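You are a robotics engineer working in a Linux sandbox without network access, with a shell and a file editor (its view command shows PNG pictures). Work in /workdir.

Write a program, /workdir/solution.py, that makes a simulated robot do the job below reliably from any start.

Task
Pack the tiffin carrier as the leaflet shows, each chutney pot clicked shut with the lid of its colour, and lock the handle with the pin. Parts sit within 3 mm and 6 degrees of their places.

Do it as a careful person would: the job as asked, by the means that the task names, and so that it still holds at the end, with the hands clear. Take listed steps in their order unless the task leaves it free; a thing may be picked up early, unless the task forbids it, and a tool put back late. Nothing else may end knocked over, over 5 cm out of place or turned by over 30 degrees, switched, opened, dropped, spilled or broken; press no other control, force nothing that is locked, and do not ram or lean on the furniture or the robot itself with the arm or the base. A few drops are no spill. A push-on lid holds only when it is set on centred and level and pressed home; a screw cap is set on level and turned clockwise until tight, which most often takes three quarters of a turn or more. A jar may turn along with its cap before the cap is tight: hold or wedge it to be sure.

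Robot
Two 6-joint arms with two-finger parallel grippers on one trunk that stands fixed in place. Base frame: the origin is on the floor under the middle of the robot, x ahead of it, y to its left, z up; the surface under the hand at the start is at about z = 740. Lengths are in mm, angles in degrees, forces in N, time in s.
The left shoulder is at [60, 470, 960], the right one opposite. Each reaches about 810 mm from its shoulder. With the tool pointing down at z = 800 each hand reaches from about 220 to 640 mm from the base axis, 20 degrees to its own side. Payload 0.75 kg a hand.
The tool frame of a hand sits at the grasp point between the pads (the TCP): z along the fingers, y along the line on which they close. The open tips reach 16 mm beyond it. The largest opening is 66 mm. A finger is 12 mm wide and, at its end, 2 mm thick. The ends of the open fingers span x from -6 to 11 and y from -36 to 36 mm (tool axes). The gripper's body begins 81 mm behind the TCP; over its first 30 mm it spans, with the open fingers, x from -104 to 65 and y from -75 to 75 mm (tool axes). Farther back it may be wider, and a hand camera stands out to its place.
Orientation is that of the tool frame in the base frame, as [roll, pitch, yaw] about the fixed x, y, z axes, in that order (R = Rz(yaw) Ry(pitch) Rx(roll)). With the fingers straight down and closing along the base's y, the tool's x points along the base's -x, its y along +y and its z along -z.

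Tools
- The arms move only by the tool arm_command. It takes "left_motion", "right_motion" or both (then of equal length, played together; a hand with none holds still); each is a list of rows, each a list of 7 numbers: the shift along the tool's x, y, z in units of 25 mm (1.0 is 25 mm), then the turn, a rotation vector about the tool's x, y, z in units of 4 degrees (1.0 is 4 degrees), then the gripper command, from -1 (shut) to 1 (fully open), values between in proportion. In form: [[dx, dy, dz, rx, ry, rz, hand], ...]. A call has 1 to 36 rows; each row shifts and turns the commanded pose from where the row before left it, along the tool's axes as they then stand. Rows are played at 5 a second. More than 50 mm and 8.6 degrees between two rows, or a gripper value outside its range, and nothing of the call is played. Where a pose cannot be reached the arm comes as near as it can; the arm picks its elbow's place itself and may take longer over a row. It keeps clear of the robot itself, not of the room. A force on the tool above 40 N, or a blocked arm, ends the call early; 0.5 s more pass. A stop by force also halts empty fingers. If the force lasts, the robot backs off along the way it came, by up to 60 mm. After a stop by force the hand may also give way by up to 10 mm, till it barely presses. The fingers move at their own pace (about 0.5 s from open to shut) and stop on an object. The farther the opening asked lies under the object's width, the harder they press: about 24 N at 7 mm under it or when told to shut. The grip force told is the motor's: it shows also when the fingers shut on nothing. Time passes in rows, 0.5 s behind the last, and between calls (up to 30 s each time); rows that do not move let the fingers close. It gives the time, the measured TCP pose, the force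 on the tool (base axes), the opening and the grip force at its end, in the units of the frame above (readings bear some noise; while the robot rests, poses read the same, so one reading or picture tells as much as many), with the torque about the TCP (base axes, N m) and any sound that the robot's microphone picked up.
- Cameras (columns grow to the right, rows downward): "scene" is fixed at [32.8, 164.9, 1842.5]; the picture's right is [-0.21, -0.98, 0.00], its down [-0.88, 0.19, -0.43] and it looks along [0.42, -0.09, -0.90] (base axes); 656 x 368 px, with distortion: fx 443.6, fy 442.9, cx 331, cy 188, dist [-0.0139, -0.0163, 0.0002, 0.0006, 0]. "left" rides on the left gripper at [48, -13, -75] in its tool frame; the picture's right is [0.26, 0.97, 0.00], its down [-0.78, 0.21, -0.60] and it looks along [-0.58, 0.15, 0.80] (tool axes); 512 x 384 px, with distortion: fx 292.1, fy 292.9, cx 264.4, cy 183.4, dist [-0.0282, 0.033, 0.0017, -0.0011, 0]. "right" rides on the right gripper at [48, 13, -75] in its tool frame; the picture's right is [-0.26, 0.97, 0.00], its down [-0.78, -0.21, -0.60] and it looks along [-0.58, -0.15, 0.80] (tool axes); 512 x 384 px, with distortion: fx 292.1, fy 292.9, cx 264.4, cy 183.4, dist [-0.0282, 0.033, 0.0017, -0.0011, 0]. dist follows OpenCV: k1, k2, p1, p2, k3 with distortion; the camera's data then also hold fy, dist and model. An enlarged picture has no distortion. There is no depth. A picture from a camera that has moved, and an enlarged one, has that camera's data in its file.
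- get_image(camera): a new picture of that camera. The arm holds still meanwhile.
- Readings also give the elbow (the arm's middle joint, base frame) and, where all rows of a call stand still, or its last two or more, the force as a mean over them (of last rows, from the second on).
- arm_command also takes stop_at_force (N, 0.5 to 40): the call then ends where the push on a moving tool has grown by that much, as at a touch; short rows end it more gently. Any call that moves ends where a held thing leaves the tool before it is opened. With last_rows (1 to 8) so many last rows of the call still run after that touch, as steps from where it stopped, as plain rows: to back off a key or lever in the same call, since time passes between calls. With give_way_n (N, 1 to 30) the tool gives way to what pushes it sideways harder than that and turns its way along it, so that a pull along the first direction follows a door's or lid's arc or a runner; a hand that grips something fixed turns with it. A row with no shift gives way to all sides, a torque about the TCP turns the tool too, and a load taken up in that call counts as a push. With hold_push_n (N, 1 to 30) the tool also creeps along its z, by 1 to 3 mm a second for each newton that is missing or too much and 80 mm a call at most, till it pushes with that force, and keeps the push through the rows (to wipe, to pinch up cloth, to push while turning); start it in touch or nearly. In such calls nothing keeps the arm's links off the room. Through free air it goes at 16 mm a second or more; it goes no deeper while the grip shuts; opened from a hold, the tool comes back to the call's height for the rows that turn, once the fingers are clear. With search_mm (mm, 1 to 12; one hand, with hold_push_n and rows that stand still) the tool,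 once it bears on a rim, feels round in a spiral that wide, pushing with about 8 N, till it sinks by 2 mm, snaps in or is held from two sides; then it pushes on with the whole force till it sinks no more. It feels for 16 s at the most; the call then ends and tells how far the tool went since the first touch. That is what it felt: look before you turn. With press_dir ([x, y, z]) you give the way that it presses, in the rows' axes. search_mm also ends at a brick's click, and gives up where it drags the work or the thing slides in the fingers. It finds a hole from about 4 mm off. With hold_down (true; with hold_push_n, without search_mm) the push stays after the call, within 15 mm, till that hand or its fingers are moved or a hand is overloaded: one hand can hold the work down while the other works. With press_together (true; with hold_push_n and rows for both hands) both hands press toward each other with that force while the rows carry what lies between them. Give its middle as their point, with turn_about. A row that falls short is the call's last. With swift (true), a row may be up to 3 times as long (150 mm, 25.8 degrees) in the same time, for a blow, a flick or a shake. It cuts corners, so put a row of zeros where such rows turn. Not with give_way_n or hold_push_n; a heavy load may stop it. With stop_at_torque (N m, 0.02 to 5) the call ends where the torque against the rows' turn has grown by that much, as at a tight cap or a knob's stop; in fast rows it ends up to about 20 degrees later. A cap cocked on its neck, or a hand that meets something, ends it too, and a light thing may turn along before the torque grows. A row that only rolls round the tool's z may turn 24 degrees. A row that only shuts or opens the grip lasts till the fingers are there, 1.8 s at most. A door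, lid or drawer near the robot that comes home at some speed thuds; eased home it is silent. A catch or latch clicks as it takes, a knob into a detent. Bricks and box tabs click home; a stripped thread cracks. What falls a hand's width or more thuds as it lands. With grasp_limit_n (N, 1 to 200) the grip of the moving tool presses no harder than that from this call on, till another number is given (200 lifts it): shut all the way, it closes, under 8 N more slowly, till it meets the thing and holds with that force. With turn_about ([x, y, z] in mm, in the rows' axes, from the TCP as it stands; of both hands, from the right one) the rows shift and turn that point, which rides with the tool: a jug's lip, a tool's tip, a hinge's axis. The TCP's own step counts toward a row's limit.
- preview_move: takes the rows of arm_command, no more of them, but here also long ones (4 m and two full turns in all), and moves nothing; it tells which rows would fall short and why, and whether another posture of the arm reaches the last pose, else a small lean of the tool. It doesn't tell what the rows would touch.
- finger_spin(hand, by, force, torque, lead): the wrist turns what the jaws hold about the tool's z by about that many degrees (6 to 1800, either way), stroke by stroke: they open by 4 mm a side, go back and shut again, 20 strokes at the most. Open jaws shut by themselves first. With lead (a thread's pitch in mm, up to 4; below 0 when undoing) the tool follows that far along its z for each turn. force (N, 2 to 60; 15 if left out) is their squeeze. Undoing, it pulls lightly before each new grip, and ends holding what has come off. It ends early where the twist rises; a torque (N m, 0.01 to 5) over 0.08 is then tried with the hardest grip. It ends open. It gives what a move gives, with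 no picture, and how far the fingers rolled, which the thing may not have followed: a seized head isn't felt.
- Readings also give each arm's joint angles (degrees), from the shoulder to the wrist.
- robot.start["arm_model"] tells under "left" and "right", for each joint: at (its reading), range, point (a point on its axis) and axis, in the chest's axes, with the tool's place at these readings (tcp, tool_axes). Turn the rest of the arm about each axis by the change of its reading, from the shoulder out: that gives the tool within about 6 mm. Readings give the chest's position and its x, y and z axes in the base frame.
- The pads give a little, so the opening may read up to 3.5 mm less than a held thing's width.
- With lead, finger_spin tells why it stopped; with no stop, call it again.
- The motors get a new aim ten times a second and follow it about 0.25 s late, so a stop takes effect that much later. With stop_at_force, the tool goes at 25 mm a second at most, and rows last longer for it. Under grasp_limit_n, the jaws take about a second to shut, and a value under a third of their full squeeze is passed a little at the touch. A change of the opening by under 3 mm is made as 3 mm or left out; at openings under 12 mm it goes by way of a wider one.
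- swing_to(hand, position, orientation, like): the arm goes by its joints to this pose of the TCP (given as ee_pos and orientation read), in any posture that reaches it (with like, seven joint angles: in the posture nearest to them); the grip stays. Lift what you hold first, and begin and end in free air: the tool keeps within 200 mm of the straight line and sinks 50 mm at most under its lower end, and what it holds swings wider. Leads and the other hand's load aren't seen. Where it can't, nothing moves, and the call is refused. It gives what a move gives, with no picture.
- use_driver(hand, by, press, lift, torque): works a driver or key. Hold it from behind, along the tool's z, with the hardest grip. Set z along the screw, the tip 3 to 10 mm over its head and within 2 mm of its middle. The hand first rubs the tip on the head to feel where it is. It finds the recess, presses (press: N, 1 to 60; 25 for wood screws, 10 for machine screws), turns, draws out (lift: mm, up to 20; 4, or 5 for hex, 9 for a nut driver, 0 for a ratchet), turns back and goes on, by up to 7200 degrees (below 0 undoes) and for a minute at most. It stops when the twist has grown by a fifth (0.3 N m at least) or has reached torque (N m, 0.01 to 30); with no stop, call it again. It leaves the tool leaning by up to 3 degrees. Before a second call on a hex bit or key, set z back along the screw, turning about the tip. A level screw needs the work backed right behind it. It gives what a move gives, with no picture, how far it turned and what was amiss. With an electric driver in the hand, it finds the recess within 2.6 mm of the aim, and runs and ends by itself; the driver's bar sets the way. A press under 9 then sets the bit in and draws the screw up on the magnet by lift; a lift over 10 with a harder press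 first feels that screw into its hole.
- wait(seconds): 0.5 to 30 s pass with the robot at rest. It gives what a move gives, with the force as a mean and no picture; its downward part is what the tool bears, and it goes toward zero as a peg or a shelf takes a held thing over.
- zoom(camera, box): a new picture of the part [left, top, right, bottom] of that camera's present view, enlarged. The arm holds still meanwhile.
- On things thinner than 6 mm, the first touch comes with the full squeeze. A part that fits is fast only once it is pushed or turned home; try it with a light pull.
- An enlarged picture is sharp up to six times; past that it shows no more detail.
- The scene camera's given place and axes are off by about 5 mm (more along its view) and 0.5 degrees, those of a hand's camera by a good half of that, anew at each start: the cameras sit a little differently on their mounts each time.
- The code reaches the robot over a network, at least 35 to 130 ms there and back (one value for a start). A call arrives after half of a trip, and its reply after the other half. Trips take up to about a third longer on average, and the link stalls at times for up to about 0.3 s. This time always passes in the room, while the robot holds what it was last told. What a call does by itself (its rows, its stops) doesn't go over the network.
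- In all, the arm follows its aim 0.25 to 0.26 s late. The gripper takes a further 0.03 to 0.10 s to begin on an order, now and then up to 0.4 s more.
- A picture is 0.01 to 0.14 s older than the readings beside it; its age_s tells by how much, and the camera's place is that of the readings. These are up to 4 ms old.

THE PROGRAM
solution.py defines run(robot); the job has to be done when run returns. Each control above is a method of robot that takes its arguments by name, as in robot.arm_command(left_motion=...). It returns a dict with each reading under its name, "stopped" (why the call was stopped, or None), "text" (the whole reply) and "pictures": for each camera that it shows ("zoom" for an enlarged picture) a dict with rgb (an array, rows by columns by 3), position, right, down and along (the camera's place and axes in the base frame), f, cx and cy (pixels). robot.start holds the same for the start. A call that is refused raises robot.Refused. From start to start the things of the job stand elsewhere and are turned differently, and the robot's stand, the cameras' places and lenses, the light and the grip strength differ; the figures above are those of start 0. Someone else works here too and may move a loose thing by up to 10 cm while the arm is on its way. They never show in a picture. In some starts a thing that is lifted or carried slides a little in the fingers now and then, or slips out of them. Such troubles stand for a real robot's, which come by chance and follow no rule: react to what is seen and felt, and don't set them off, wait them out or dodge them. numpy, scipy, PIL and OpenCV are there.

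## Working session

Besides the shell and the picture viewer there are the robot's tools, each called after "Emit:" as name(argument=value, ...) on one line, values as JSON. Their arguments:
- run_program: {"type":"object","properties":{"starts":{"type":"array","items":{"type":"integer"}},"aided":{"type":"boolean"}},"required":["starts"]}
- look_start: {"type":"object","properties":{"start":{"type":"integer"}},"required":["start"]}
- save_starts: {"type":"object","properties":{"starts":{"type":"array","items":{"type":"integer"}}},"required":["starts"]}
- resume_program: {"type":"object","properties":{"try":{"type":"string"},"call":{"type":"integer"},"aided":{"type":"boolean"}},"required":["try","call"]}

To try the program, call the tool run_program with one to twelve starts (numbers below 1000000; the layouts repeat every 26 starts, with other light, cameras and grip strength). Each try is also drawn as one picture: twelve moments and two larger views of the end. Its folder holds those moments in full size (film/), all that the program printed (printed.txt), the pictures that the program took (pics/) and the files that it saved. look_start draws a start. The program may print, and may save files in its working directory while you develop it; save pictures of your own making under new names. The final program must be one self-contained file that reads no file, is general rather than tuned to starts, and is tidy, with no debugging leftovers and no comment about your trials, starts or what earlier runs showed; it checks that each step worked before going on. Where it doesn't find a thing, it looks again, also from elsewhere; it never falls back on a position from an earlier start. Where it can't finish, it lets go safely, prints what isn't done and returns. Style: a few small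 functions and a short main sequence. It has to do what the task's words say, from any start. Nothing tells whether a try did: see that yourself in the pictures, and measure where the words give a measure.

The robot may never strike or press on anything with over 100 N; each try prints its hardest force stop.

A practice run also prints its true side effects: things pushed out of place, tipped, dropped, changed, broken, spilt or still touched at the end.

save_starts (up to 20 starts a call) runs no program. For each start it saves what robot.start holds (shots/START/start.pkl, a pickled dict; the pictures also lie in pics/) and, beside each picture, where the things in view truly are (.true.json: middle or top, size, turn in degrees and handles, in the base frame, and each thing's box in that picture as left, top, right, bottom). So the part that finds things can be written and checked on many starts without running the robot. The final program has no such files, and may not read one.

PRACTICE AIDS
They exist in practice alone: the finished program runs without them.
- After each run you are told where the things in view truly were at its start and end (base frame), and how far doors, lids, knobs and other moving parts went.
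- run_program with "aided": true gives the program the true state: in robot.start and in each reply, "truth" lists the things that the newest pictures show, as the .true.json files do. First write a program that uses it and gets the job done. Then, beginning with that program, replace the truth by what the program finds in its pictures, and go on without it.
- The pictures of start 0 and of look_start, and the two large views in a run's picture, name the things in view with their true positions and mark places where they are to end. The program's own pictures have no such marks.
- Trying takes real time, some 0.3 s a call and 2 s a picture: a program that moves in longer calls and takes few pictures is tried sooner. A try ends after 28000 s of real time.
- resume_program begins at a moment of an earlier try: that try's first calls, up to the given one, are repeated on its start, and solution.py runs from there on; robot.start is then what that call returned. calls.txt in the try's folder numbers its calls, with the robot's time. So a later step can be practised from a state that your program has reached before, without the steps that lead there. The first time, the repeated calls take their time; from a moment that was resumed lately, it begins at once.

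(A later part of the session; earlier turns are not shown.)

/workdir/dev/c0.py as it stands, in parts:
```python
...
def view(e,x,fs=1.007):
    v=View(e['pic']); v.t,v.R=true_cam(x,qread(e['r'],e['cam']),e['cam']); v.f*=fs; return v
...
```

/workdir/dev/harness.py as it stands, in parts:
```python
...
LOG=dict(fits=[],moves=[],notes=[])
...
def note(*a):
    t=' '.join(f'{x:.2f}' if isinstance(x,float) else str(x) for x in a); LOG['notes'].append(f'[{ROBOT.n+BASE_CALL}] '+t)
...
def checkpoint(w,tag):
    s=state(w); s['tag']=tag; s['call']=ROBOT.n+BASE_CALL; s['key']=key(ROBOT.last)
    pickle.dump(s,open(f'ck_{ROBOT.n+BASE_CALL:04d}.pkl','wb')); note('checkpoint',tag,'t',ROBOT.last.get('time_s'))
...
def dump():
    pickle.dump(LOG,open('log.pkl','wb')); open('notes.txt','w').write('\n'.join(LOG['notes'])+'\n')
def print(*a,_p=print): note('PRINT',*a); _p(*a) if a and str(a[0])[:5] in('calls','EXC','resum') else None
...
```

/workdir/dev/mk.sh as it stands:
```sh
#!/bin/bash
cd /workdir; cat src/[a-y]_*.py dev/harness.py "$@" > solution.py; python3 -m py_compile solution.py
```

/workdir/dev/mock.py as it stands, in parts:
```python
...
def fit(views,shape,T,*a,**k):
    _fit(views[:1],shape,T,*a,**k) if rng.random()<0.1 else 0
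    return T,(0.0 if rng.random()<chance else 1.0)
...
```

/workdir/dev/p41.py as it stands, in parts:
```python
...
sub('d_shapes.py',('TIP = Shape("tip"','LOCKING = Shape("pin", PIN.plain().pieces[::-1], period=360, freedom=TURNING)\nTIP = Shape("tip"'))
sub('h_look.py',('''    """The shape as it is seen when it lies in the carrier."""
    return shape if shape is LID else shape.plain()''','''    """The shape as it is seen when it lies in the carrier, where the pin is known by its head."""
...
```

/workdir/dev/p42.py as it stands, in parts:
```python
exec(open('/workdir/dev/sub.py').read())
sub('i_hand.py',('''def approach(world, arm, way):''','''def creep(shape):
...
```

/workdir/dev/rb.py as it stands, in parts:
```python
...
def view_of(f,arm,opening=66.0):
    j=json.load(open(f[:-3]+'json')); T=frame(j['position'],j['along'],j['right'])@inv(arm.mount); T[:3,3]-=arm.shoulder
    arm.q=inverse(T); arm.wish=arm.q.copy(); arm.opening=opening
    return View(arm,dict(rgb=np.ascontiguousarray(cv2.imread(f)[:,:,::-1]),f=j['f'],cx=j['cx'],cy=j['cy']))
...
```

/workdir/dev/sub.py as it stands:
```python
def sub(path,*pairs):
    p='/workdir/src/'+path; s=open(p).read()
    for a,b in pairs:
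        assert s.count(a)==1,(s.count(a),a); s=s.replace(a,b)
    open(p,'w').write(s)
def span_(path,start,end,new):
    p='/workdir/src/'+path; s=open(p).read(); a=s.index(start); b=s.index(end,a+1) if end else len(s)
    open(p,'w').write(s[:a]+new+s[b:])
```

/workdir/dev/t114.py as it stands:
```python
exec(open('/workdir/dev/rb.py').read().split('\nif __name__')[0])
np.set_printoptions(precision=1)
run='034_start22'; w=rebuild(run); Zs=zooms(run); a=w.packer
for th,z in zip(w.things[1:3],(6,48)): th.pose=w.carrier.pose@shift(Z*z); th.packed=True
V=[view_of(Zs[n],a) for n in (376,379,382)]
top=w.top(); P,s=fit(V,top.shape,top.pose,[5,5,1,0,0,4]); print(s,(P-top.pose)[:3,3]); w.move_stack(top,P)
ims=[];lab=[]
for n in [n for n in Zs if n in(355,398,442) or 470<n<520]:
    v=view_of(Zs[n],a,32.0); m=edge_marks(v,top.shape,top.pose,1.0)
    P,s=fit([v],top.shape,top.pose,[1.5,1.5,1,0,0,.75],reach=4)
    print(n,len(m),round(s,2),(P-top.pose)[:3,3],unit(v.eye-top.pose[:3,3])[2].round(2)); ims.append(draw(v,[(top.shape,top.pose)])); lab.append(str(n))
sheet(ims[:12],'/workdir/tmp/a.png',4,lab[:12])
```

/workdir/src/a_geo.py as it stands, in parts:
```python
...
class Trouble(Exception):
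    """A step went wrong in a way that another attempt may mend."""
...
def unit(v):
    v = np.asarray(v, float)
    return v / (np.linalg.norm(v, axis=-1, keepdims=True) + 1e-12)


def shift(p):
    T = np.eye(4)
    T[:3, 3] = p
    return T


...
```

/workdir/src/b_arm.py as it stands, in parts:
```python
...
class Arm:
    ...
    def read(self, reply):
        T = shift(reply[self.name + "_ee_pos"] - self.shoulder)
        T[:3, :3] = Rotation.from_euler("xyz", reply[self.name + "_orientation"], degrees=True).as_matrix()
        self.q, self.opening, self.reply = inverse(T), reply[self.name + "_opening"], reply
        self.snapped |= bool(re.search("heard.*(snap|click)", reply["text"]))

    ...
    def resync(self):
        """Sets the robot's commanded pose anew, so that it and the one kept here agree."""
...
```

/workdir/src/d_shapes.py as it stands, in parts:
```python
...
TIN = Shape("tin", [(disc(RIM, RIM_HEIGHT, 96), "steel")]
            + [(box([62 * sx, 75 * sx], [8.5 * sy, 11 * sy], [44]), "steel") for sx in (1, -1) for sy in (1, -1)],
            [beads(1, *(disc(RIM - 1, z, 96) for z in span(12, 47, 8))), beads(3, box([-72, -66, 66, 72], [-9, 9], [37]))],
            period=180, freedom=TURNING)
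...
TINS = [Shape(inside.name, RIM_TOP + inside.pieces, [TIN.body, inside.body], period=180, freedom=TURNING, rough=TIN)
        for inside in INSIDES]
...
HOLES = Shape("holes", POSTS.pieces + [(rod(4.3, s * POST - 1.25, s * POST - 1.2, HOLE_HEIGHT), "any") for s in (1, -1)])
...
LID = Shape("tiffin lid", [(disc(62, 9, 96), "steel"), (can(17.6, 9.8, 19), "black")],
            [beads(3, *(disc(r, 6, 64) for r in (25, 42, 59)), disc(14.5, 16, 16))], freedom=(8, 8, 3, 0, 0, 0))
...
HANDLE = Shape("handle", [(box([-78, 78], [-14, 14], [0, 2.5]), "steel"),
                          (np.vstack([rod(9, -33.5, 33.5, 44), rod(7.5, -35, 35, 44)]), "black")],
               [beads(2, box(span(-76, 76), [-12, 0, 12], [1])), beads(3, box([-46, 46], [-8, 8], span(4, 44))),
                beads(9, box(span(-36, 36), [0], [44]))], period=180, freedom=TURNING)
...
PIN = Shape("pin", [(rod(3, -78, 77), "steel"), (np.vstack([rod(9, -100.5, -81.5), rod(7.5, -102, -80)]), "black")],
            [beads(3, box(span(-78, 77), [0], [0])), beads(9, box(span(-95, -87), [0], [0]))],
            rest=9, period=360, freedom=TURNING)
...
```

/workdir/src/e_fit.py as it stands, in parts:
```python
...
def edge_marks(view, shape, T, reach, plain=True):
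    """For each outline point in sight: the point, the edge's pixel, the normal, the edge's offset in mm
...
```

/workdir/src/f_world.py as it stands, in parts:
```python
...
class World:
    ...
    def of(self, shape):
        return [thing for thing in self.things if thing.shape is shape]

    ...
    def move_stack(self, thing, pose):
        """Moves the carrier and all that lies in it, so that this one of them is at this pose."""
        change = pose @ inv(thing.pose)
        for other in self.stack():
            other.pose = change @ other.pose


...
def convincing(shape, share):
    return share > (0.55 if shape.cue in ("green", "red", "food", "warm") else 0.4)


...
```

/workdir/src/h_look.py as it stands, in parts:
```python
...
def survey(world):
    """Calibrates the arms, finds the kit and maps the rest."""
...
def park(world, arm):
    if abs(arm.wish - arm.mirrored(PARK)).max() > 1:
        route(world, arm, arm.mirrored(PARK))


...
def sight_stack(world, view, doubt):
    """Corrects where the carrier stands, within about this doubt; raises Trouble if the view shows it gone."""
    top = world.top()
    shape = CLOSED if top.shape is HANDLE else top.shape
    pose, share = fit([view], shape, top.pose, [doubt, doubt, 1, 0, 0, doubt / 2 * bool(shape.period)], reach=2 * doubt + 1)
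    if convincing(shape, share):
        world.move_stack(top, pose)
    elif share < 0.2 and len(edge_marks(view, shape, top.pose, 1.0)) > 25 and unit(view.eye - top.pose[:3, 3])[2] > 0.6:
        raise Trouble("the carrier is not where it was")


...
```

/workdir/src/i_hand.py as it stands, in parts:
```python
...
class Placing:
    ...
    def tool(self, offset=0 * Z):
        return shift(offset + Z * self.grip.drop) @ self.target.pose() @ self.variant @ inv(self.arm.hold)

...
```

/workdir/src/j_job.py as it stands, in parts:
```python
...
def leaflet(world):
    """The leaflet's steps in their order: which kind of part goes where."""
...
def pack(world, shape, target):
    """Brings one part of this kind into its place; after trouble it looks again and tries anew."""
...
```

View /workdir/tmp/a.png

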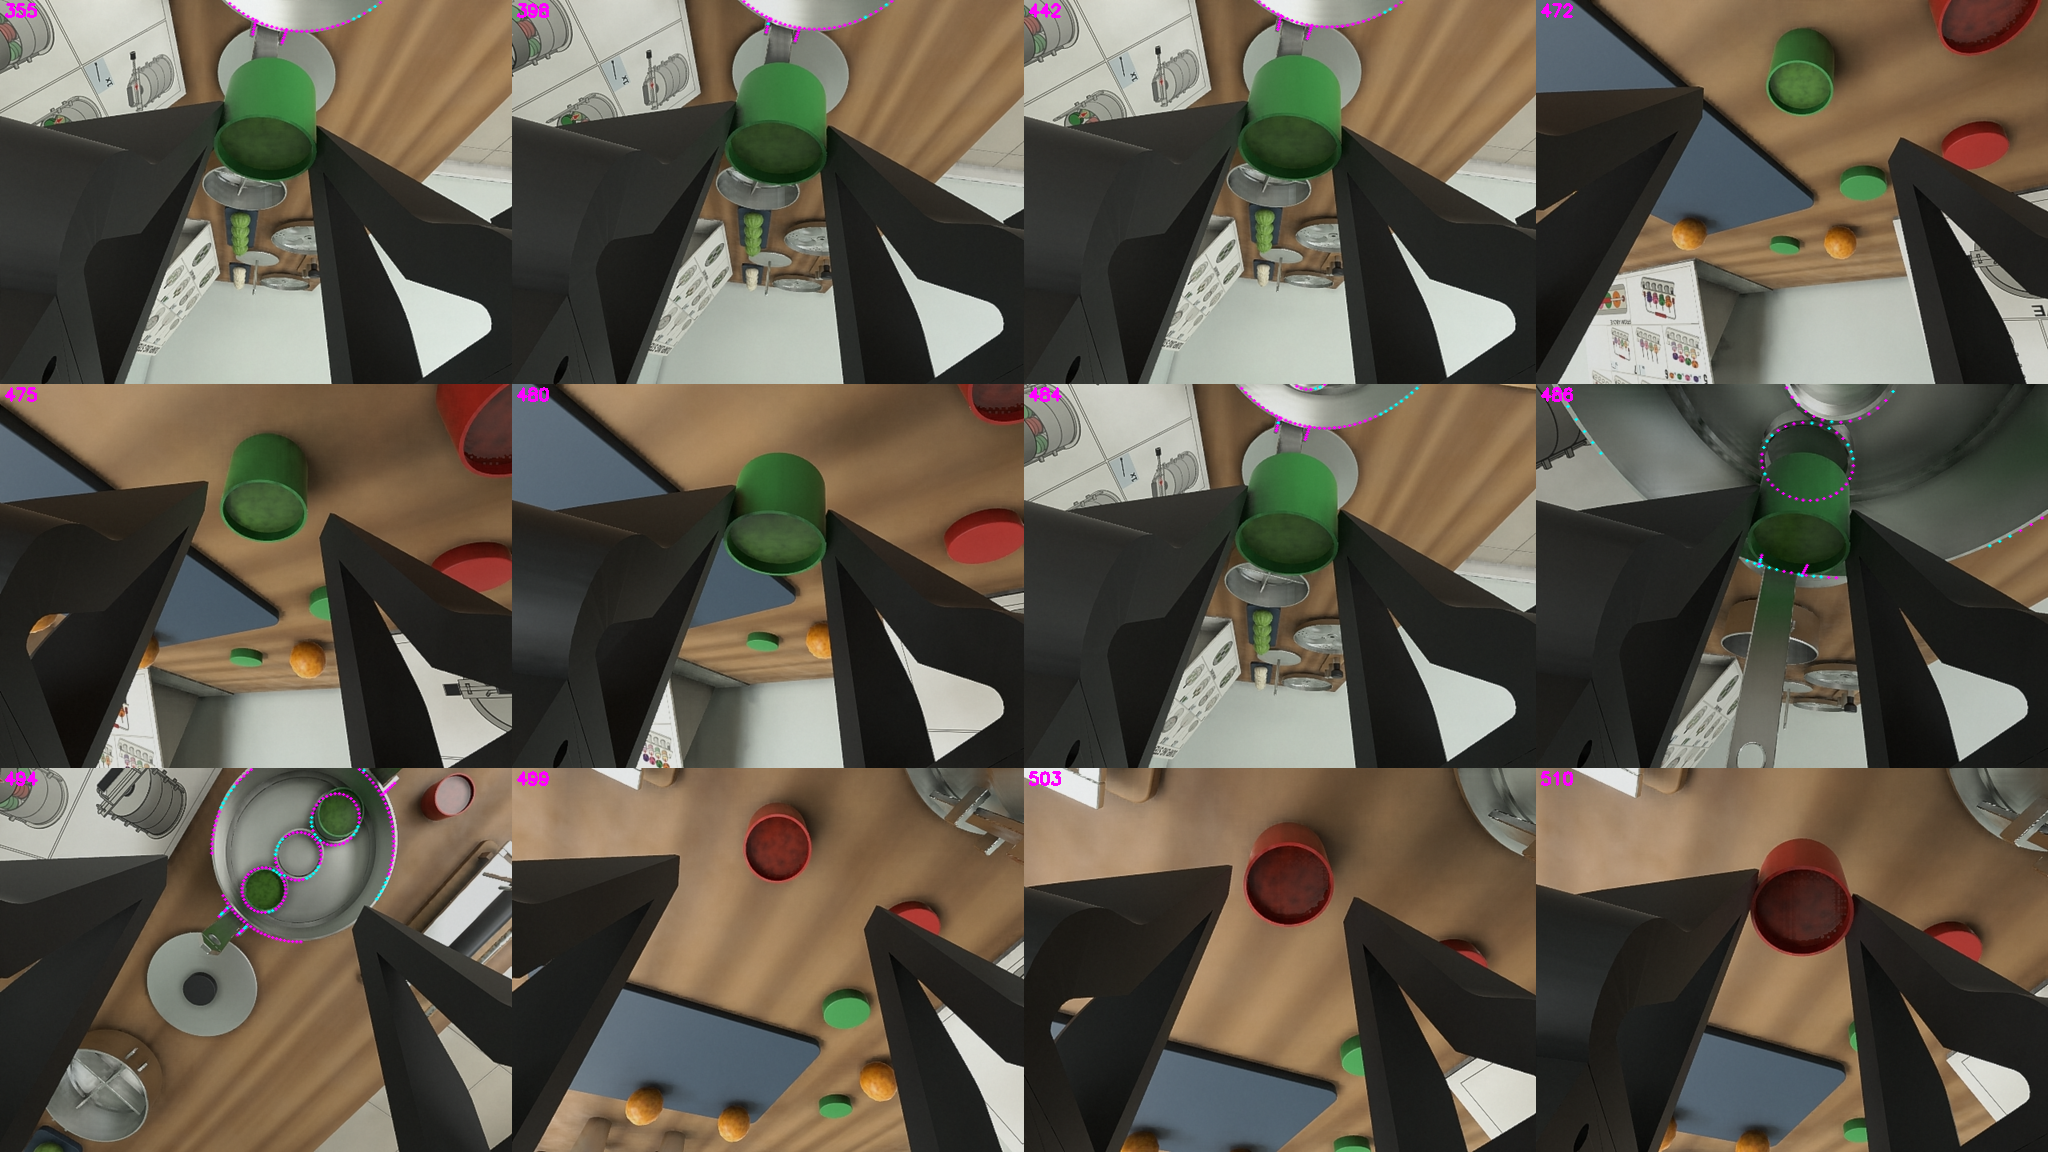

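```bash
cd /workdir; cat > dev/p43.py <<'E'
exec(open('/workdir/dev/sub.py').read())
sub('h_look.py',('''    pose, share = fit([view], shape, top.pose, [doubt, doubt, 1, 0, 0, doubt / 2 * bool(shape.period)], reach=2 * doubt + 1)
    if convincing(shape, share):
        world.move_stack(top, pose)
    elif share < 0.2 and len(edge_marks(view, shape, top.pose, 1.0)) > 25 and unit(view.eye - top.pose[:3, 3])[2] > 0.6:
        raise Trouble("the carrier is not where it was")
''','''    fitted = lambda look: fit([view], look, top.pose, [doubt, doubt, 1, 0, 0, doubt / 2 * bool(shape.period)], reach=2 * doubt + 1)
    pose, share = fitted(shape)
    in_sight = len(edge_marks(view, shape, top.pose, 1.0)) > 25 and unit(view.eye - top.pose[:3, 3])[2] > 0.6
    if convincing(shape, share):
        world.move_stack(top, pose)
    elif in_sight and share < 0.2 and fitted(shape.rough)[1] < 0.35:
        raise Trouble("the carrier is not where it was")
'''))
E
python3 dev/p43.py; cat >> dev/t114.py <<'E'
for n in (355,398,442,484,514):
    v=view_of(Zs[n],a,32.0); print(n,[round(fit([v],TIN,shift(d)@top.pose,[1.5,1.5,1,0,0,.75],reach=4)[1],2) for d in (0*Z,15*X,15*Y,-40*X,40*Y,-40*Y)])
E
python3 dev/t114.py | tail -5
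cat > dev/e6.py <<'E'
_caught=caught
def caught(arm):
    T=arm.tool(); n=len(LOG['moves']); k=_caught(arm)
    note('  CAUGHT',k,[m['miss'].round(1).tolist() for m in LOG['moves'][n-1:]],'tilt',np.degrees(np.arcsin(T[2,1]))); return k
_sight_posts=sight_posts
def sight_posts(w,view,shape,sigma,starts):
    _sight_posts(w,view,shape,sigma,starts)
    for a in w.arms:
        if shape is HOLES and a.load and not LOG.get('free'):
            LOG['free']=1; note('FREE AIR'); caught(a)
def experiment(w,tag):
    if not tag: survey(w); checkpoint(w,'survey')
    WATCH[0]=True
    for shape,tg in leaflet(w):
        if shape in (*TINS,LID,HANDLE,PIN) and not w.of(shape)[0].packed:
            pack(w,shape,tg); w.packer.resync(); checkpoint(w,shape.name); dump()
    for a in w.arms: park(w,a)
    note('DONE',ROBOT.last.get('time_s'))
E
cat > /tmp/mk6.sh <<'E'
cd /workdir; python3 - <<'P'
s=open('dev/e1.py').read().split('def experiment')[0]; open('tmp/e1_head.py','w').write(s)
P
dev/mk.sh tmp/e1_head.py dev/e6.py
E
bash /tmp/mk6.sh; cat dev/mock.py | head -30
```

```text
355 [np.float64(0.29), np.float64(0.0), np.float64(0.0), np.float64(0.03), np.float64(0.0), 0.0]
398 [np.float64(0.29), np.float64(0.0), np.float64(0.0), np.float64(0.08), np.float64(0.03), 0.0]
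442 [np.float64(0.31), np.float64(0.0), np.float64(0.0), np.float64(0.05), np.float64(0.02), 0.0]
484 [np.float64(0.37), np.float64(0.0), np.float64(0.0), np.float64(0.05), np.float64(0.02), 0.0]
514 [np.float64(0.34), np.float64(0.02), np.float64(0.04), np.float64(0.01), np.float64(0.03), np.float64(0.01)]
# smoke test: ideal arms, blind fits; argv: layout, chance of trouble
exec(open('/workdir/dev/h.py').read())
st,chance=int(sys.argv[1]),float(sys.argv[2]); rng=np.random.default_rng(int(sys.argv[3]) if len(sys.argv)>3 else 0)
class Fake:
    class Refused(Exception): pass
    def __init__(s):
        s.start=pickle.load(open('/workdir/shots/0/start.pkl','rb')); s.r={k:v for k,v in s.start.items() if k!='pictures'}; s.T={}; s.n=0; s.rows=0
    def put(s,h,T):
        a=W.arms[h=='right']; s.T[h]=T; q=inverse(T)
        assert np.isfinite(q).all()
        M=forward(q+sag(q)); s.r[h+'_ee_pos']=M[:3,3]+a.shoulder; s.r[h+'_orientation']=Rotation.from_matrix(M[:3,:3]).as_euler('xyz',degrees=True); s.r['stopped']=None; s.n+=1
        s.r['text']='heard: snap' if sys._getframe(3).f_code.co_name=='press' else ''
        return dict(s.r)
    def swing_to(s,hand,position,like,orientation):
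        T=shift(position-W.arms[hand=='right'].shoulder); T[:3,:3]=Rotation.from_euler('xyz',orientation,degrees=True).as_matrix(); return s.put(hand,T)
    def arm_command(s,left_motion=None,right_motion=None,**o):
        h='left' if left_motion else 'right'; T=s.T[h]; rows=left_motion or right_motion; assert len(rows)<=36; s.rows+=len(rows)+2.5
        for r in np.array(rows):
            if np.linalg.norm(r[:3])*25>50 or np.linalg.norm(r[3:6])*4>8.6: print('REFUSED',r); raise s.Refused('row')
            T=T@shift(r[:3]*25)@turn(r[3:6]*4)
        s.r[h+'_opening']=max((r[6]+1)*33,30); out=s.put(h,T)
        if W.arms[h=='right'].load and rng.random()<chance/3: out['stopped']='slip'
        return out
    def zoom(s,camera,box): s.n+=1; return dict(pictures=dict(zoom=dict(rgb=np.zeros((384,512,3),np.uint8),f=292.,cx=256,cy=192)))
R=Fake(); W0=layout(st); _World=World
def World(r):
    global W; W=_World(r); return W
def survey(w):
    restore(w,state(W0))
    for a in w.arms: a.resync(); a.travel(a.mirrored(PARK))
```

```bash
cd /workdir; python3 - <<'E'
exec(open('/workdir/dev/sub.py').read())
sub('h_look.py',("elif in_sight and share < 0.2 and fitted(shape.rough)[1] < 0.35:","elif in_sight and max(share, fitted(shape.rough)[1]) < 0.2:"))
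E
bash /tmp/mk6.sh; (timeout 280 python3 dev/mock.py 10 0.0 | tail -3) & (timeout 280 python3 dev/mock.py 8 0.01 | tail -3); wait
```

```text
the pin does not find the holes
Stopped: the pin could not be packed. Not packed: pin
2232 calls 7770.7 s 129.30855345726013
the pin does not find the holes
Stopped: the pin could not be packed. Not packed: pin
2596 calls 9495.4 s 155.4616551399231
```

Emit:
run_program(starts=[164,166,171,172,174,178], aided=true)

```text
start 164: the program ran to its end; ended at 1037 s after 333 calls; force stops 0; side effects: none; picture: runs/035_start164/film.png
truly, at the start (base frame, mm): tiffin carrier middle [479.0, 241.0, 827.0], turned -94.0 degrees; ribbed tin middle [356.0, 415.0, 764.0], turned -87.0 degrees; three well tin middle [362.0, 628.0, 764.0], turned -91.0 degrees; quartered tin middle [549.0, 579.0, 764.0], turned 91.0 degrees; cheela roll middle [362.0, -251.0, 753.0], turned 36.0 degrees; cheela roll middle [403.0, -145.0, 761.0], turned -170.0 degrees; cheela roll middle [469.0, -82.0, 761.0], turned 19.0 degrees; laddoo middle [305.0, -165.0, 764.0], turned -91.0 degrees; laddoo middle [529.0, 16.0, 756.0], turned 174.0 degrees; laddoo middle [475.0, -169.0, 764.0], turned -91.0 degrees; laddoo middle [458.0, 26.0, 756.0], turned 111.0 degrees; green chutney pot middle [394.0, 21.0, 753.0], turned -89.0 degrees; red chutney pot middle [340.0, 63.0, 753.0], turned -104.0 degrees; green chutney pot middle [273.0, 26.0, 753.0], turned -32.0 degrees; tiffin lid middle [518.0, 402.0, 749.0], turned -90.0 degrees; carrying handle middle [344.0, 216.0, 786.0], turned -87.0 degrees
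truly, at the end (base frame, mm): tiffin carrier middle [475.0, 238.0, 827.0], turned -92.0 degrees; ribbed tin middle [474.0, 237.0, 770.0], turned -92.0 degrees; three well tin middle [475.0, 237.0, 812.0], turned 88.0 degrees; quartered tin middle [475.0, 237.0, 854.0], turned -92.0 degrees; cheela roll middle [362.0, -251.0, 753.0], turned 36.0 degrees; cheela roll middle [403.0, -145.0, 761.0], turned -170.0 degrees; cheela roll middle [469.0, -82.0, 761.0], turned 19.0 degrees; laddoo middle [305.0, -165.0, 764.0], turned -91.0 degrees; laddoo middle [529.0, 16.0, 756.0], turned 174.0 degrees; laddoo middle [475.0, -169.0, 764.0], turned -91.0 degrees; laddoo middle [458.0, 26.0, 756.0], turned 111.0 degrees; green chutney pot middle [394.0, 21.0, 753.0], turned -89.0 degrees; red chutney pot middle [340.0, 63.0, 753.0], turned -104.0 degrees; green chutney pot middle [273.0, 26.0, 753.0], turned -32.0 degrees; tiffin lid middle [476.0, 237.0, 881.0], turned -111.0 degrees; carrying handle middle [474.0, 238.0, 917.0], turned -92.0 degrees
calls 333 real 967 cpu 45

start 166: the program ran to its end; ended at 1211 s after 418 calls; force stops 0; side effects: none; picture: runs/035_start166/film.png
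truly, at the start (base frame, mm): tiffin carrier middle [527.0, 235.0, 827.0], turned -91.0 degrees; ribbed tin middle [411.0, 439.0, 764.0], turned -86.0 degrees; three well tin middle [501.0, 617.0, 764.0], turned -97.0 degrees; quartered tin middle [745.0, 557.0, 764.0], turned 79.0 degrees; cheela roll middle [506.0, -185.0, 761.0], turned -137.0 degrees; cheela roll middle [605.0, 48.0, 753.0], turned -113.0 degrees; cheela roll middle [343.0, -240.0, 753.0], turned -176.0 degrees; laddoo middle [385.0, -160.0, 764.0], turned -90.0 degrees; laddoo middle [541.0, 16.0, 756.0], turned -150.0 degrees; laddoo middle [661.0, -71.0, 756.0], turned 133.0 degrees; laddoo middle [562.0, -76.0, 764.0], turned -90.0 degrees; green chutney pot middle [314.0, -84.0, 753.0], turned -147.0 degrees; red chutney pot middle [418.0, 100.0, 753.0], turned -81.0 degrees; green chutney pot middle [358.0, 84.0, 753.0], turned 155.0 degrees; tiffin lid middle [569.0, 413.0, 749.0], turned -86.0 degrees; carrying handle middle [384.0, 235.0, 786.0], turned -92.0 degrees
truly, at the end (base frame, mm): tiffin carrier middle [505.0, 221.0, 827.0], turned -87.0 degrees; ribbed tin middle [504.0, 220.0, 770.0], turned -87.0 degrees; three well tin middle [505.0, 219.0, 812.0], turned 93.0 degrees; quartered tin middle [504.0, 219.0, 854.0], turned 93.0 degrees; cheela roll middle [506.0, -185.0, 761.0], turned -137.0 degrees; cheela roll middle [605.0, 48.0, 753.0], turned -113.0 degrees; cheela roll middle [343.0, -240.0, 753.0], turned -176.0 degrees; laddoo middle [385.0, -160.0, 764.0], turned -90.0 degrees; laddoo middle [541.0, 16.0, 756.0], turned -150.0 degrees; laddoo middle [562.0, -76.0, 764.0], turned -90.0 degrees; green chutney pot middle [314.0, -84.0, 753.0], turned -147.0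 degrees; red chutney pot middle [418.0, 100.0, 753.0], turned -81.0 degrees; green chutney pot middle [358.0, 84.0, 753.0], turned 155.0 degrees; tiffin lid middle [505.0, 220.0, 881.0], turned -103.0 degrees; carrying handle middle [504.0, 222.0, 917.0], turned -87.0 degrees; tiffin pin middle [506.0, 207.0, 898.0], turned -176.0 degrees
calls 418 real 1174 cpu 48

start 171: the program ran to its end; ended at 1432 s after 451 calls; force stops 0; side effects: none; picture: runs/035_start171/film.png
truly, at the start (base frame, mm): tiffin carrier middle [540.0, 218.0, 827.0], turned -84.0 degrees; ribbed tin middle [424.0, 420.0, 764.0], turned -90.0 degrees; three well tin middle [400.0, 586.0, 764.0], turned -173.0 degrees; quartered tin middle [595.0, 598.0, 764.0], turned -22.0 degrees; cheela roll middle [577.0, 59.0, 753.0], turned -81.0 degrees; cheela roll middle [348.0, -246.0, 753.0], turned 138.0 degrees; cheela roll middle [611.0, -32.0, 753.0], turned 76.0 degrees; laddoo middle [385.0, -160.0, 764.0], turned -90.0 degrees; laddoo middle [460.0, -160.0, 764.0], turned -90.0 degrees; laddoo middle [660.0, -181.0, 756.0], turned 168.0 degrees; laddoo middle [675.0, -84.0, 756.0], turned -173.0 degrees; green chutney pot middle [446.0, 28.0, 753.0], turned -67.0 degrees; red chutney pot middle [450.0, 98.0, 753.0], turned -86.0 degrees; green chutney pot middle [376.0, 20.0, 753.0], turned -86.0 degrees; tiffin lid middle [568.0, 395.0, 749.0], turned -90.0 degrees; carrying handle middle [394.0, 213.0, 786.0], turned -96.0 degrees
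truly, at the end (base frame, mm): tiffin carrier middle [528.0, 197.0, 827.0], turned -80.0 degrees; ribbed tin middle [528.0, 196.0, 770.0], turned -80.0 degrees; three well tin middle [528.0, 197.0, 812.0], turned 99.0 degrees; quartered tin middle [529.0, 196.0, 854.0], turned -80.0 degrees; cheela roll middle [577.0, 59.0, 753.0], turned -81.0 degrees; cheela roll middle [348.0, -246.0, 753.0], turned 138.0 degrees; cheela roll middle [611.0, -32.0, 753.0], turned 76.0 degrees; laddoo middle [385.0, -160.0, 764.0], turned -90.0 degrees; laddoo middle [460.0, -160.0, 764.0], turned -90.0 degrees; laddoo middle [660.0, -181.0, 756.0], turned 168.0 degrees; laddoo middle [675.0, -84.0, 756.0], turned -173.0 degrees; green chutney pot middle [446.0, 28.0, 753.0], turned -67.0 degrees; red chutney pot middle [450.0, 98.0, 753.0], turned -86.0 degrees; green chutney pot middle [376.0, 20.0, 753.0], turned -86.0 degrees; tiffin lid middle [530.0, 197.0, 881.0], turned -101.0 degrees; carrying handle middle [529.0, 198.0, 917.0], turned -80.0 degrees
calls 451 real 1412 cpu 50

start 172: the program ran to its end; ended at 978 s after 316 calls; force stops 0; side effects: none; picture: runs/035_start172/film.png
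truly, at the start (base frame, mm): tiffin carrier middle [503.0, 234.0, 827.0], turned -85.0 degrees; ribbed tin middle [362.0, 416.0, 764.0], turned -96.0 degrees; three well tin middle [412.0, 593.0, 764.0], turned -95.0 degrees; quartered tin middle [620.0, 620.0, 764.0], turned -162.0 degrees; cheela roll middle [313.0, -116.0, 761.0], turned 160.0 degrees; cheela roll middle [416.0, -53.0, 761.0], turned -72.0 degrees; cheela roll middle [528.0, 93.0, 753.0], turned -89.0 degrees; laddoo middle [327.0, -176.0, 764.0], turned -87.0 degrees; laddoo middle [342.0, 87.0, 756.0], turned -83.0 degrees; laddoo middle [496.0, -167.0, 764.0], turned -87.0 degrees; laddoo middle [499.0, -82.0, 764.0], turned -87.0 degrees; green chutney pot middle [695.0, -109.0, 753.0], turned -11.0 degrees; red chutney pot middle [419.0, 24.0, 753.0], turned -160.0 degrees; green chutney pot middle [342.0, 27.0, 753.0], turned -115.0 degrees; tiffin lid middle [518.0, 402.0, 749.0], turned -90.0 degrees; carrying handle middle [337.0, 213.0, 786.0], turned -90.0 degrees
truly, at the end (base frame, mm): tiffin carrier middle [491.0, 224.0, 827.0], turned -80.0 degrees; ribbed tin middle [491.0, 223.0, 770.0], turned 100.0 degrees; three well tin middle [491.0, 224.0, 812.0], turned 100.0 degrees; quartered tin middle [492.0, 224.0, 854.0], turned 100.0 degrees; cheela roll middle [313.0, -116.0, 761.0], turned 160.0 degrees; cheela roll middle [416.0, -53.0, 761.0], turned -72.0 degrees; cheela roll middle [528.0, 93.0, 753.0], turned -89.0 degrees; laddoo middle [327.0, -176.0, 764.0], turned -87.0 degrees; laddoo middle [342.0, 87.0, 756.0], turned -83.0 degrees; laddoo middle [496.0, -167.0, 764.0], turned -87.0 degrees; laddoo middle [591.0, -61.0, 756.0], turned -45.0 degrees; green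 chutney pot middle [695.0, -109.0, 753.0], turned -11.0 degrees; red chutney pot middle [419.0, 24.0, 753.0], turned -160.0 degrees; green chutney pot middle [342.0, 27.0, 753.0], turned -115.0 degrees; tiffin lid middle [493.0, 225.0, 881.0], turned -110.0 degrees; carrying handle middle [490.0, 225.0, 917.0], turned -80.0 degrees
calls 316 real 895 cpu 44

start 174: the program ran to its end; ended at 3990 s after 1497 calls; force stops 0; side effects: none; picture: runs/035_start174/film.png
truly, at the start (base frame, mm): tiffin carrier middle [496.0, 191.0, 827.0], turned -84.0 degrees; ribbed tin middle [360.0, 360.0, 764.0], turned -90.0 degrees; three well tin middle [384.0, 569.0, 764.0], turned 92.0 degrees; quartered tin middle [653.0, 526.0, 764.0], turned -91.0 degrees; cheela roll middle [306.0, -164.0, 761.0], turned -94.0 degrees; cheela roll middle [561.0, 46.0, 753.0], turned -90.0 degrees; cheela roll middle [676.0, -102.0, 753.0], turned 61.0 degrees; laddoo middle [337.0, -232.0, 764.0], turned -87.0 degrees; laddoo middle [412.0, -228.0, 764.0], turned -87.0 degrees; laddoo middle [506.0, -224.0, 764.0], turned -87.0 degrees; laddoo middle [667.0, -203.0, 756.0], turned 89.0 degrees; green chutney pot middle [445.0, -5.0, 753.0], turned -25.0 degrees; red chutney pot middle [330.0, -37.0, 753.0], turned -53.0 degrees; green chutney pot middle [323.0, 26.0, 753.0], turned -52.0 degrees; tiffin lid middle [522.0, 350.0, 749.0], turned -89.0 degrees; carrying handle middle [342.0, 158.0, 786.0], turned -92.0 degrees
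truly, at the end (base frame, mm): tiffin carrier middle [490.0, 143.0, 827.0], turned -90.0 degrees; ribbed tin middle [491.0, 144.0, 770.0], turned -90.0 degrees; three well tin middle [491.0, 146.0, 814.0], turned -90.0 degrees; quartered tin middle [491.0, 140.0, 858.0], turned -89.0 degrees; cheela roll middle [306.0, -164.0, 761.0], turned -94.0 degrees; cheela roll middle [561.0, 46.0, 753.0], turned -90.0 degrees; cheela roll middle [676.0, -102.0, 753.0], turned 61.0 degrees; laddoo middle [337.0, -232.0, 764.0], turned -87.0 degrees; laddoo middle [412.0, -228.0, 764.0], turned -87.0 degrees; laddoo middle [506.0, -224.0, 764.0], turned -87.0 degrees; laddoo middle [667.0, -203.0, 756.0], turned 89.0 degrees; green chutney pot middle [445.0, -5.0, 753.0], turned -25.0 degrees; red chutney pot middle [330.0, -37.0, 753.0], turned -53.0 degrees; green chutney pot middle [323.0, 26.0, 753.0], turned -52.0 degrees; tiffin lid middle [491.0, 141.0, 886.0], turned -127.0 degrees; carrying handle middle [489.0, 140.0, 924.0], turned -90.0 degrees
EXC the pin could not be packed
calls 1497 real 3312 cpu 188

start 178: the program ran to its end; ended at 1415 s after 498 calls; force stops 0; side effects: none; picture: runs/035_start178/film.png
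truly, at the start (base frame, mm): tiffin carrier middle [551.0, 236.0, 827.0], turned -99.0 degrees; ribbed tin middle [385.0, 413.0, 764.0], turned -87.0 degrees; three well tin middle [413.0, 606.0, 764.0], turned -85.0 degrees; quartered tin middle [576.0, 574.0, 764.0], turned -102.0 degrees; cheela roll middle [394.0, -228.0, 753.0], turned -158.0 degrees; cheela roll middle [387.0, -50.0, 761.0], turned 83.0 degrees; cheela roll middle [651.0, -232.0, 753.0], turned -159.0 degrees; laddoo middle [334.0, 20.0, 756.0], turned -75.0 degrees; laddoo middle [462.0, -166.0, 764.0], turned -90.0 degrees; laddoo middle [557.0, -166.0, 764.0], turned -90.0 degrees; laddoo middle [658.0, -40.0, 756.0], turned 137.0 degrees; green chutney pot middle [463.0, 49.0, 753.0], turned -79.0 degrees; red chutney pot middle [474.0, 120.0, 753.0], turned -96.0 degrees; green chutney pot middle [405.0, 64.0, 753.0], turned 143.0 degrees; tiffin lid middle [550.0, 406.0, 749.0], turned -93.0 degrees; carrying handle middle [396.0, 195.0, 786.0], turned -90.0 degrees
truly, at the end (base frame, mm): tiffin carrier middle [533.0, 223.0, 827.0], turned -96.0 degrees; ribbed tin middle [533.0, 223.0, 770.0], turned -96.0 degrees; three well tin middle [534.0, 223.0, 812.0], turned 84.0 degrees; quartered tin middle [534.0, 223.0, 854.0], turned 84.0 degrees; cheela roll middle [387.0, -50.0, 761.0], turned 83.0 degrees; cheela roll middle [651.0, -232.0, 753.0], turned -159.0 degrees; laddoo middle [334.0, 20.0, 756.0], turned -75.0 degrees; laddoo middle [557.0, -166.0, 764.0], turned -90.0 degrees; laddoo middle [658.0, -40.0, 756.0], turned 137.0 degrees; green chutney pot middle [463.0, 49.0, 753.0], turned -79.0 degrees; red chutney pot middle [474.0, 120.0, 753.0], turned -96.0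 degrees; green chutney pot middle [405.0, 64.0, 753.0], turned 143.0 degrees; tiffin lid middle [533.0, 223.0, 881.0], turned -49.0 degrees; carrying handle middle [532.0, 224.0, 917.0], turned -96.0 degrees; tiffin pin middle [533.0, 210.0, 898.0], turned 174.0 degrees; green pot lid middle [582.0, 22.0, 745.0], turned -66.0 degrees
calls 498 real 1197 cpu 79
```

```bash
cd /workdir; for s in 164 166 171 172 178; do echo == $s; grep -a "PLAN pin\|CAUGHT\|FREE\|thread_pin\|SEEN pin\|PRINT\|nearer\|SLIDE\|FOUND" runs/035_start$s/notes.txt | cut -c1-260; done
```

```text
== 164
[93]   nearer [ -8.4 -14.    0. ]
[262] PLAN pin right 0.55 l25 t0 d0 [294.5 225.9 764.3] -> [476.7 241.3 899.5]
[297] FREE AIR
[299]   CAUGHT False [[-0.1, 0.7, 0.7], [0.3, -1.0, -0.0], [0.4, 1.3, 0.7]] tilt -64.26
[324]   CAUGHT True [[1.2, 1.9, 0.2], [3.1, 1.8, 13.4], [1.5, -0.4, 0.4]] tilt -64.07
[324]   thread_pin True yaw 89.99 [[1.7, -0.9, -0.6], [1.2, 0.9, 2.1], [1.3, -0.9, -0.1], [1.0, 0.4, -0.2], [1.3, -1.1, 1.0], [1.6, -1.4, 0.1], [1.9, -1.2, 0.2], [1.8, -3.1, 13.4], [-0.4, -1.5, 0.4]]
[331] SEEN pin [-2.1  0.1 -1.4] [ 0.  0. -0.] 1.00 misfit 0.80 in carrier [-2.1  0.1] []
== 166
[94]   nearer [-30.8 -25.2   0. ]
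[139] SLIDE three-well tin [-0.2 -1.4  0. ]
[160] PRINT no grip reaches the quartered tin
[169] FOUND quartered tin [739.2 558.5 739.9] [([745.0, 557.0, 764.0], 0)]
[244] SLIDE tiffin lid [ 1.  -1.2  0. ]
[299] PLAN pin right 0.58 l25 t0 d0 [330.5 249.2 763.2] -> [498.4 223.8 899.2]
[327] FREE AIR
[329]   CAUGHT False [[-0.1, -0.2, 0.4], [0.1, 0.0, 4.4], [-0.8, 0.4, -0.3]] tilt -59.66
[351]   CAUGHT True [[-0.3, 0.7, -0.1], [0.9, -1.0, 12.9], [1.0, -2.5, -0.0]] tilt -59.14
[351]   thread_pin True yaw 92.39 [[-0.9, 0.4, 0.8], [-0.6, -0.2, 0.5], [-2.0, -0.2, 1.2], [-0.3, 0.0, -0.2], [-1.1, 0.2, 0.5], [-1.1, 0.2, -0.1], [0.7, 0.3, -0.1], [-1.0, -0.9, 12.9], [-2.5, -0.9, -0.0]]
[358] SEEN pin [ 3.3  1.7 -0. ] [0.  0.  1.6] 0.87 misfit 1.32 in carrier [3.3 1.7] []
[361] SLIDE pin [3.3 1.7 0. ]
[388] SEEN pin [ 3.4 -0.2 -0.6] [ 0.   0.  -0.1] 1.00 misfit 1.32 in carrier [ 3.4 -0.2] []
[391] SLIDE pin [ 3.4 -0.2  0. ]
[416] SEEN pin [-1.1  0.9 -0.9] [0.  0.  1.4] 1.00 misfit 0.47 in carrier [-1.1  0.9] []
== 171
[95]   nearer [-19.6 -36.4   0. ]
[246] PLAN pin right 0.69 l25 t0 d0 [351.  228.  764.6] -> [532.  196.5 900. ]
[273] FREE AIR
[275]   CAUGHT True [[-0.4, -0.3, -0.0], [0.5, 0.6, 5.0], [0.2, -1.0, 0.5]] tilt -45.63
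[339]   thread_pin False yaw 100.58 [[0.2, 0.7, -0.4], [3.8, 0.4, -1.3], [0.2, 0.4, 1.5], [2.4, 0.7, 1.2], [3.1, 1.3, 0.5], [0.3, 0.8, 2.3], [2.2, 1.1, 0.5], [3.3, 0.8, 0.2], [0.2, 0.9, 1.4]]
[339] PRINT the pin missed a hole
[390]   CAUGHT True [[-0.2, 0.1, 2.3], [1.9, 0.4, 11.1], [1.6, -2.6, -0.4]] tilt -45.52
[390]   thread_pin True yaw 99.96 [[0.8, 0.1, -0.8], [0.5, -0.2, -0.5], [-0.9, -0.2, 2.5], [-0.6, -0.0, 1.1], [0.1, -1.1, 2.0], [-0.7, -0.0, 2.3], [0.2, 0.1, 2.3], [0.0, -2.0, 11.1], [-2.8, -1.1, -0.4]]
[396] SEEN pin [ 5.1 -0.2 -1.2] [ 0.  0. -2.] 0.88 misfit 1.95 in carrier [ 5.1 -0.2] []
[399] SLIDE pin [ 5.1 -0.2  0. ]
[408] PRINT something is in the way at the pin
[421] FOUND pin [531.4 197.8 899.8] []
[425] SLIDE pin [4.7 0.2 0. ]
[449] SEEN pin [ 1.4 -0.9 -1.6] [ 0.   0.  -1.1] 0.96 misfit 0.59 in carrier [ 1.4 -0.9] []
== 172
[95]   nearer [-19.6 -25.2   0. ]
[254] PLAN pin right 0.43 l20 t0 d0 [285.2 225.8 764.6] -> [488.3 227.  899.5]
[285] FREE AIR
[287]   CAUGHT False [[-0.4, 0.6, -0.3], [-0.3, 0.9, 2.6], [-0.3, 1.0, -1.3]] tilt -59.98
[308]   CAUGHT True [[0.6, 1.0, -0.8], [1.7, 0.9, 13.4], [0.6, 0.7, -0.1]] tilt -60.26
[308]   thread_pin True yaw 100.58 [[1.3, -0.3, -1.6], [1.3, -0.5, -1.4], [0.7, -0.5, 0.8], [0.2, -0.1, 1.5], [0.7, -0.9, -0.6], [0.4, -0.7, 1.3], [0.9, -0.8, -0.8], [0.6, -1.8, 13.4], [0.6, -0.7, -0.1]]
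[314] SEEN pin [ 0.4 -0.3 -1.7] [ 0.   0.  -0.1] 0.88 misfit 0.16 in carrier [ 0.4 -0.3] []
== 178
[93]   nearer [-25.2 -30.8   0. ]
[149] PRINT the quartered tin is not where it was
[158] FOUND quartered tin [499.  601.5 740. ] [([492.0, 605.0, 764.0], 0)]
[239] SLIDE tiffin lid [-1.8 -0.7  0. ]
[291] PLAN pin right 0.90 l30 t0 d0 [352.1 204.8 763.5] -> [539.8 220.8 899.1]
[313] PRINT the right arm cannot reach
[331] FOUND pin [350.9 204.8 763.6] []
[340] PLAN pin right 0.90 l30 t0 d0 [350.9 204.8 763.6] -> [539.5 221.3 899.3]
[362] PRINT the right arm cannot reach
[380] FOUND pin [350.  203.  763.6] []
[389] PLAN pin right 0.89 l30 t0 d0 [350.  203.  763.6] -> [539.3 221.3 899.4]
[410] PRINT the right arm cannot reach
[428] FOUND pin [350.8 202.9 763.3] []
[437] PLAN pin right 0.89 l30 t0 d0 [350.8 202.9 763.3] -> [539.5 221.4 899.3]
[465] FREE AIR
[467]   CAUGHT False [[0.4, -0.9, 0.2], [-0.2, -0.8, 2.7], [0.5, -1.8, 0.8]] tilt -64.42
[489]   CAUGHT True [[0.4, 0.5, 1.9], [1.3, 2.3, 11.0], [0.8, 0.2, -1.9]] tilt -64.38
[489]   thread_pin True yaw 85.00 [[0.9, -0.0, -0.3], [0.9, -0.2, 0.4], [0.5, -0.1, -0.5], [0.6, -1.1, 1.7], [0.3, -1.1, 1.7], [1.6, -0.1, -0.1], [0.6, -0.3, 1.9], [2.4, -1.1, 11.0], [0.3, -0.8, -1.9]]
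[496] SEEN pin [-1.3 -0.3 -1.5] [ 0.   0.  -0.4] 0.96 misfit 0.52 in carrier [-1.3 -0.3] []
```

```bash
cd /workdir; grep -a "PLAN \|CAUGHT\|FREE\|thread_pin\|SEEN \|PRINT\|nearer\|SLIDE\|FOUND" runs/035_start174/notes.txt | cut -c1-230 | head -70
```

```text
[69] PLAN ribbed tin left 0.05 l0 t0 d0 [357.6 359.1 740. ] -> [491.9 189.6 746.1]
[94]   nearer [-2.8 -2.8  0. ]
[103] SEEN ribbed tin [ 0.4 -1.   0.5] [0.  0.3 0.6] 0.99 misfit 0.57 in carrier [ 0.4 -1. ] [([-0.0, -1.0, 30.0], 1.0, 0)]
[104] PLAN three-well tin left 0.05 l0 t0 d0 [383.  568.5 740.3] -> [492.2 189.5 788.2]
[139] SEEN three-well tin [-0.9  0.1  0.8] [ 0.2 -0.  -0.6] 0.93 misfit 0.67 in carrier [-0.7 -0.4] [([-1.0, -1.0, 72.0], 0.0, 0)]
[140] PLAN quartered tin left 0.06 l0 t0 d0 [651.8 523.  739.8] -> [492.4 189.3 830.1]
[174] SEEN quartered tin [ 1.1 -1.   2.5] [-1.6 -3.8  0.2] 0.94 misfit 2.74 in carrier [ 0.8 -1.2] [([1.0, -1.0, 116.0], 0.0, 4)]
[174] PLAN quartered tin left 0.05 l0 t0 d0 [493.6 191.4 832.7] -> [492.7 190.2 830.1]
[209] SEEN quartered tin [-1.2 -2.6  5.7] [-0.9 -0.8  1.4] 0.97 misfit 1.68 in carrier [-1.5 -2.8] [([-2.0, 0.0, 118.0], -1.0, 1)]
[209] PLAN quartered tin left 0.05 l0 t0 d0 [493.2 189.2 835.6] -> [490.6 190.2 829.8]
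[243] SEEN quartered tin [ 0.9 -1.3  3.6] [-0.4 -3.8 -1.6] 0.97 misfit 2.56 in carrier [ 0.6 -1.5] [([0.0, 0.0, 116.0], -1.0, 4)]
[243] PLAN quartered tin left 0.05 l0 t0 d0 [492.  190.9 832.6] -> [490.8 189.9 829. ]
[278] SEEN quartered tin [-1.5 -2.   6.5] [-1.1 -0.4 -1.7] 0.98 misfit 1.85 in carrier [-1.8 -2.2] [([-2.0, 0.0, 118.0], 0.0, 1)]
[278] PLAN quartered tin left 0.05 l0 t0 d0 [491.2 187.8 835.4] -> [489.1 189.1 828.9]
[312] SEEN quartered tin [-1.7 -2.9  7.7] [-1.4 -0.7  0.8] 0.97 misfit 2.21 in carrier [-2.  -3.1] [([-2.0, 0.0, 118.0], 1.0, 1)]
[312] PLAN quartered tin left 0.05 l0 t0 d0 [491.  188.1 835.5] -> [488.  189.6 827.7]
[348] SEEN quartered tin [ 0.6 -3.1  5.5] [-0.8 -3.8 -0.5] 0.99 misfit 2.59 in carrier [ 0.2 -3.3] [([-0.0, -1.0, 116.0], 0.0, 4)]
[348] PLAN quartered tin left 0.05 l0 t0 d0 [491.8 189.7 832.3] -> [488.7 188.9 826.8]
[379] SEEN quartered tin [-2.4 -0.9  8.6] [ 0.   0.  -0.3] 0.93 misfit 2.45 in carrier [-2.7 -1.1] [([-2.0, -1.0, 118.0], 0.0, 1)]
[379] PLAN quartered tin left 0.05 l0 t0 d0 [492.  187.9 835.5] -> [490.9 190.2 827. ]
[413] SEEN quartered tin [-0.5 -2.5  5.6] [-0.9 -3.9 -2.7] 0.93 misfit 2.65 in carrier [-0.8 -2.7] [([-1.0, -1.0, 116.0], -1.0, 4)]
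[413] PLAN quartered tin left 0.05 l0 t0 d0 [490.9 188.5 832.6] -> [488.3 188.7 827. ]
[443] SEEN quartered tin [-3.1 -0.2  8.4] [ 0.   0.  -1.6] 0.96 misfit 2.40 in carrier [-3.5 -0.4] [([-3.0, 0.0, 118.0], 1.0, 1)]
[443] PLAN quartered tin left 0.05 l0 t0 d0 [490.2 187.1 835.4] -> [489.7 190.1 827. ]
[477] SEEN quartered tin [-2.7 -1.1  8.8] [ 0.   0.  -1.1] 0.99 misfit 2.52 in carrier [-3.1 -1.3] [([-3.0, -1.0, 118.0], 0.0, 1)]
[477] PLAN quartered tin left 0.05 l0 t0 d0 [490.3 187.4 835.4] -> [488.9 190.  826.6]
[510] SEEN quartered tin [-0.3 -2.1  5.7] [-1.  -3.8 -1.5] 0.98 misfit 2.63 in carrier [-0.7 -2.3] [([-1.0, -1.0, 116.0], 1.0, 4)]
[510] PLAN quartered tin left 0.05 l0 t0 d0 [489.7 188.8 832.2] -> [487.6 188.9 826.5]
[548] SEEN quartered tin [ 0.5 -1.8  5.8] [-0.8 -4.  -0.9] 0.96 misfit 2.74 in carrier [ 0.2 -2. ] [([0.0, -0.0, 116.0], 1.0, 4)]
[548] PLAN quartered tin left 0.05 l0 t0 d0 [489.3 189.9 832.5] -> [487.6 189.1 826.7]
[585] SEEN quartered tin [-3.5 -1.   8.4] [ 0.   0.  -1.2] 0.93 misfit 2.41 in carrier [-3.9 -1.2] [([-3.0, -1.0, 118.0], 0.0, 0)]
[586] PLAN tiffin lid left 0.04 l-5 t0 d0 [519.7 349.  739.8] -> [489.2 189.1 868.9]
[629] PRINT the tiffin lid does not go down into its place
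[648] FOUND tiffin lid [521.4 348.1 739.8] [([524.0, 350.0, 749.0], 0)]
[657] PLAN tiffin lid left 0.04 l-5 t0 d0 [521.4 348.1 739.8] -> [489.4 189.  875.7]
[689] SEEN tiffin lid [ 0.2 -1.9  0.8] [ 0.   0.  -0.4] 0.96 misfit 1.62 in carrier [-1.8 -2.5] [([-2.0, -1.0, 146.0], '', 0)]
[689] SLIDE tiffin lid [ 0.2 -1.9  0. ]
[710] SEEN tiffin lid [-0.5 -0.8  0.6] [0.  0.  3.7] 0.96 misfit 1.46 in carrier [-2.5 -1.4] [([-2.0, 0.0, 146.0], '', 0)]
[710] SLIDE tiffin lid [-0.5 -0.8  0. ]
[731] SEEN tiffin lid [ 0.4 -0.6  0.7] [0.  0.  0.3] 0.96 misfit 1.22 in carrier [-1.6 -1.2] [([-1.0, 1.0, 146.0], '', 1)]
[732] PLAN handle left 0.05 l-5 t0 d0 [338.2 158.1 762. ] -> [487.3 189.9 895. ]
[761] SEEN handle [ 0.7 -1.   0.5] [0.  0.  1.8] 0.89 misfit 0.51 in carrier [ 0.7 -1. ] [([1.0, 1.0, 182.0], 0.0, 1)]
[762] PLAN pin right 0.17 l15 t0 d0 [289.  171.5 764.4] -> [487.  189.9 904.4]
[792] FREE AIR
[794]   CAUGHT False [[-0.4, 0.1, -0.5], [-0.1, 0.9, 2.1], [-0.3, -0.7, -0.5]] tilt -54.86
[854]   thread_pin False yaw 94.49 [[-0.3, 0.8, -1.0], [-0.6, 0.2, 0.3], [0.3, 0.2, -0.9], [-0.3, 0.7, 0.3], [1.0, 1.8, -0.1], [1.1, 1.8, 1.1], [1.2, 0.5, 1.3], [1.2, 0.7, 1.9], [5.4, 4.7, 1.8]]
[854] PRINT the pin missed a hole
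[902]   thread_pin False yaw 93.82 [[0.7, -0.0, -0.9], [0.0, 0.3, -1.2], [-0.7, 0.3, -1.9], [-0.5, 0.4, -0.9], [1.1, 1.9, -2.1], [1.5, 1.5, 0.2], [1.4, 0.7, 0.2], [2.3, 1.8, -1.3], [5.7, 3.2, 0.3]]
[902] PRINT the pin missed a hole
[907] PRINT the carrier is not where it was
[925] FOUND pin [289.7 171.7 763.3] []
[934] PLAN pin right 0.14 l15 t0 d0 [289.7 171.7 763.3] -> [484.5 140.  904.6]
[974] PRINT the right arm stopped: stopped in row 26 (right hand): the held thing left the tool; the commanded pose is now the measured one
[1053] FOUND pin None []
[1062] PRINT the pin is not in sight
[1140] FOUND pin None []
[1149] PRINT the pin is not in sight
[1227] FOUND pin None []
[1236] PRINT the pin is not in sight
[1314] FOUND pin None []
[1323] PRINT the pin is not in sight
[1401] FOUND pin None []
[1410] PRINT the pin is not in sight
[1488] FOUND pin None []
[1497] PRINT the pin is not in sight
[1497] PRINT EXC the pin could not be packed
```

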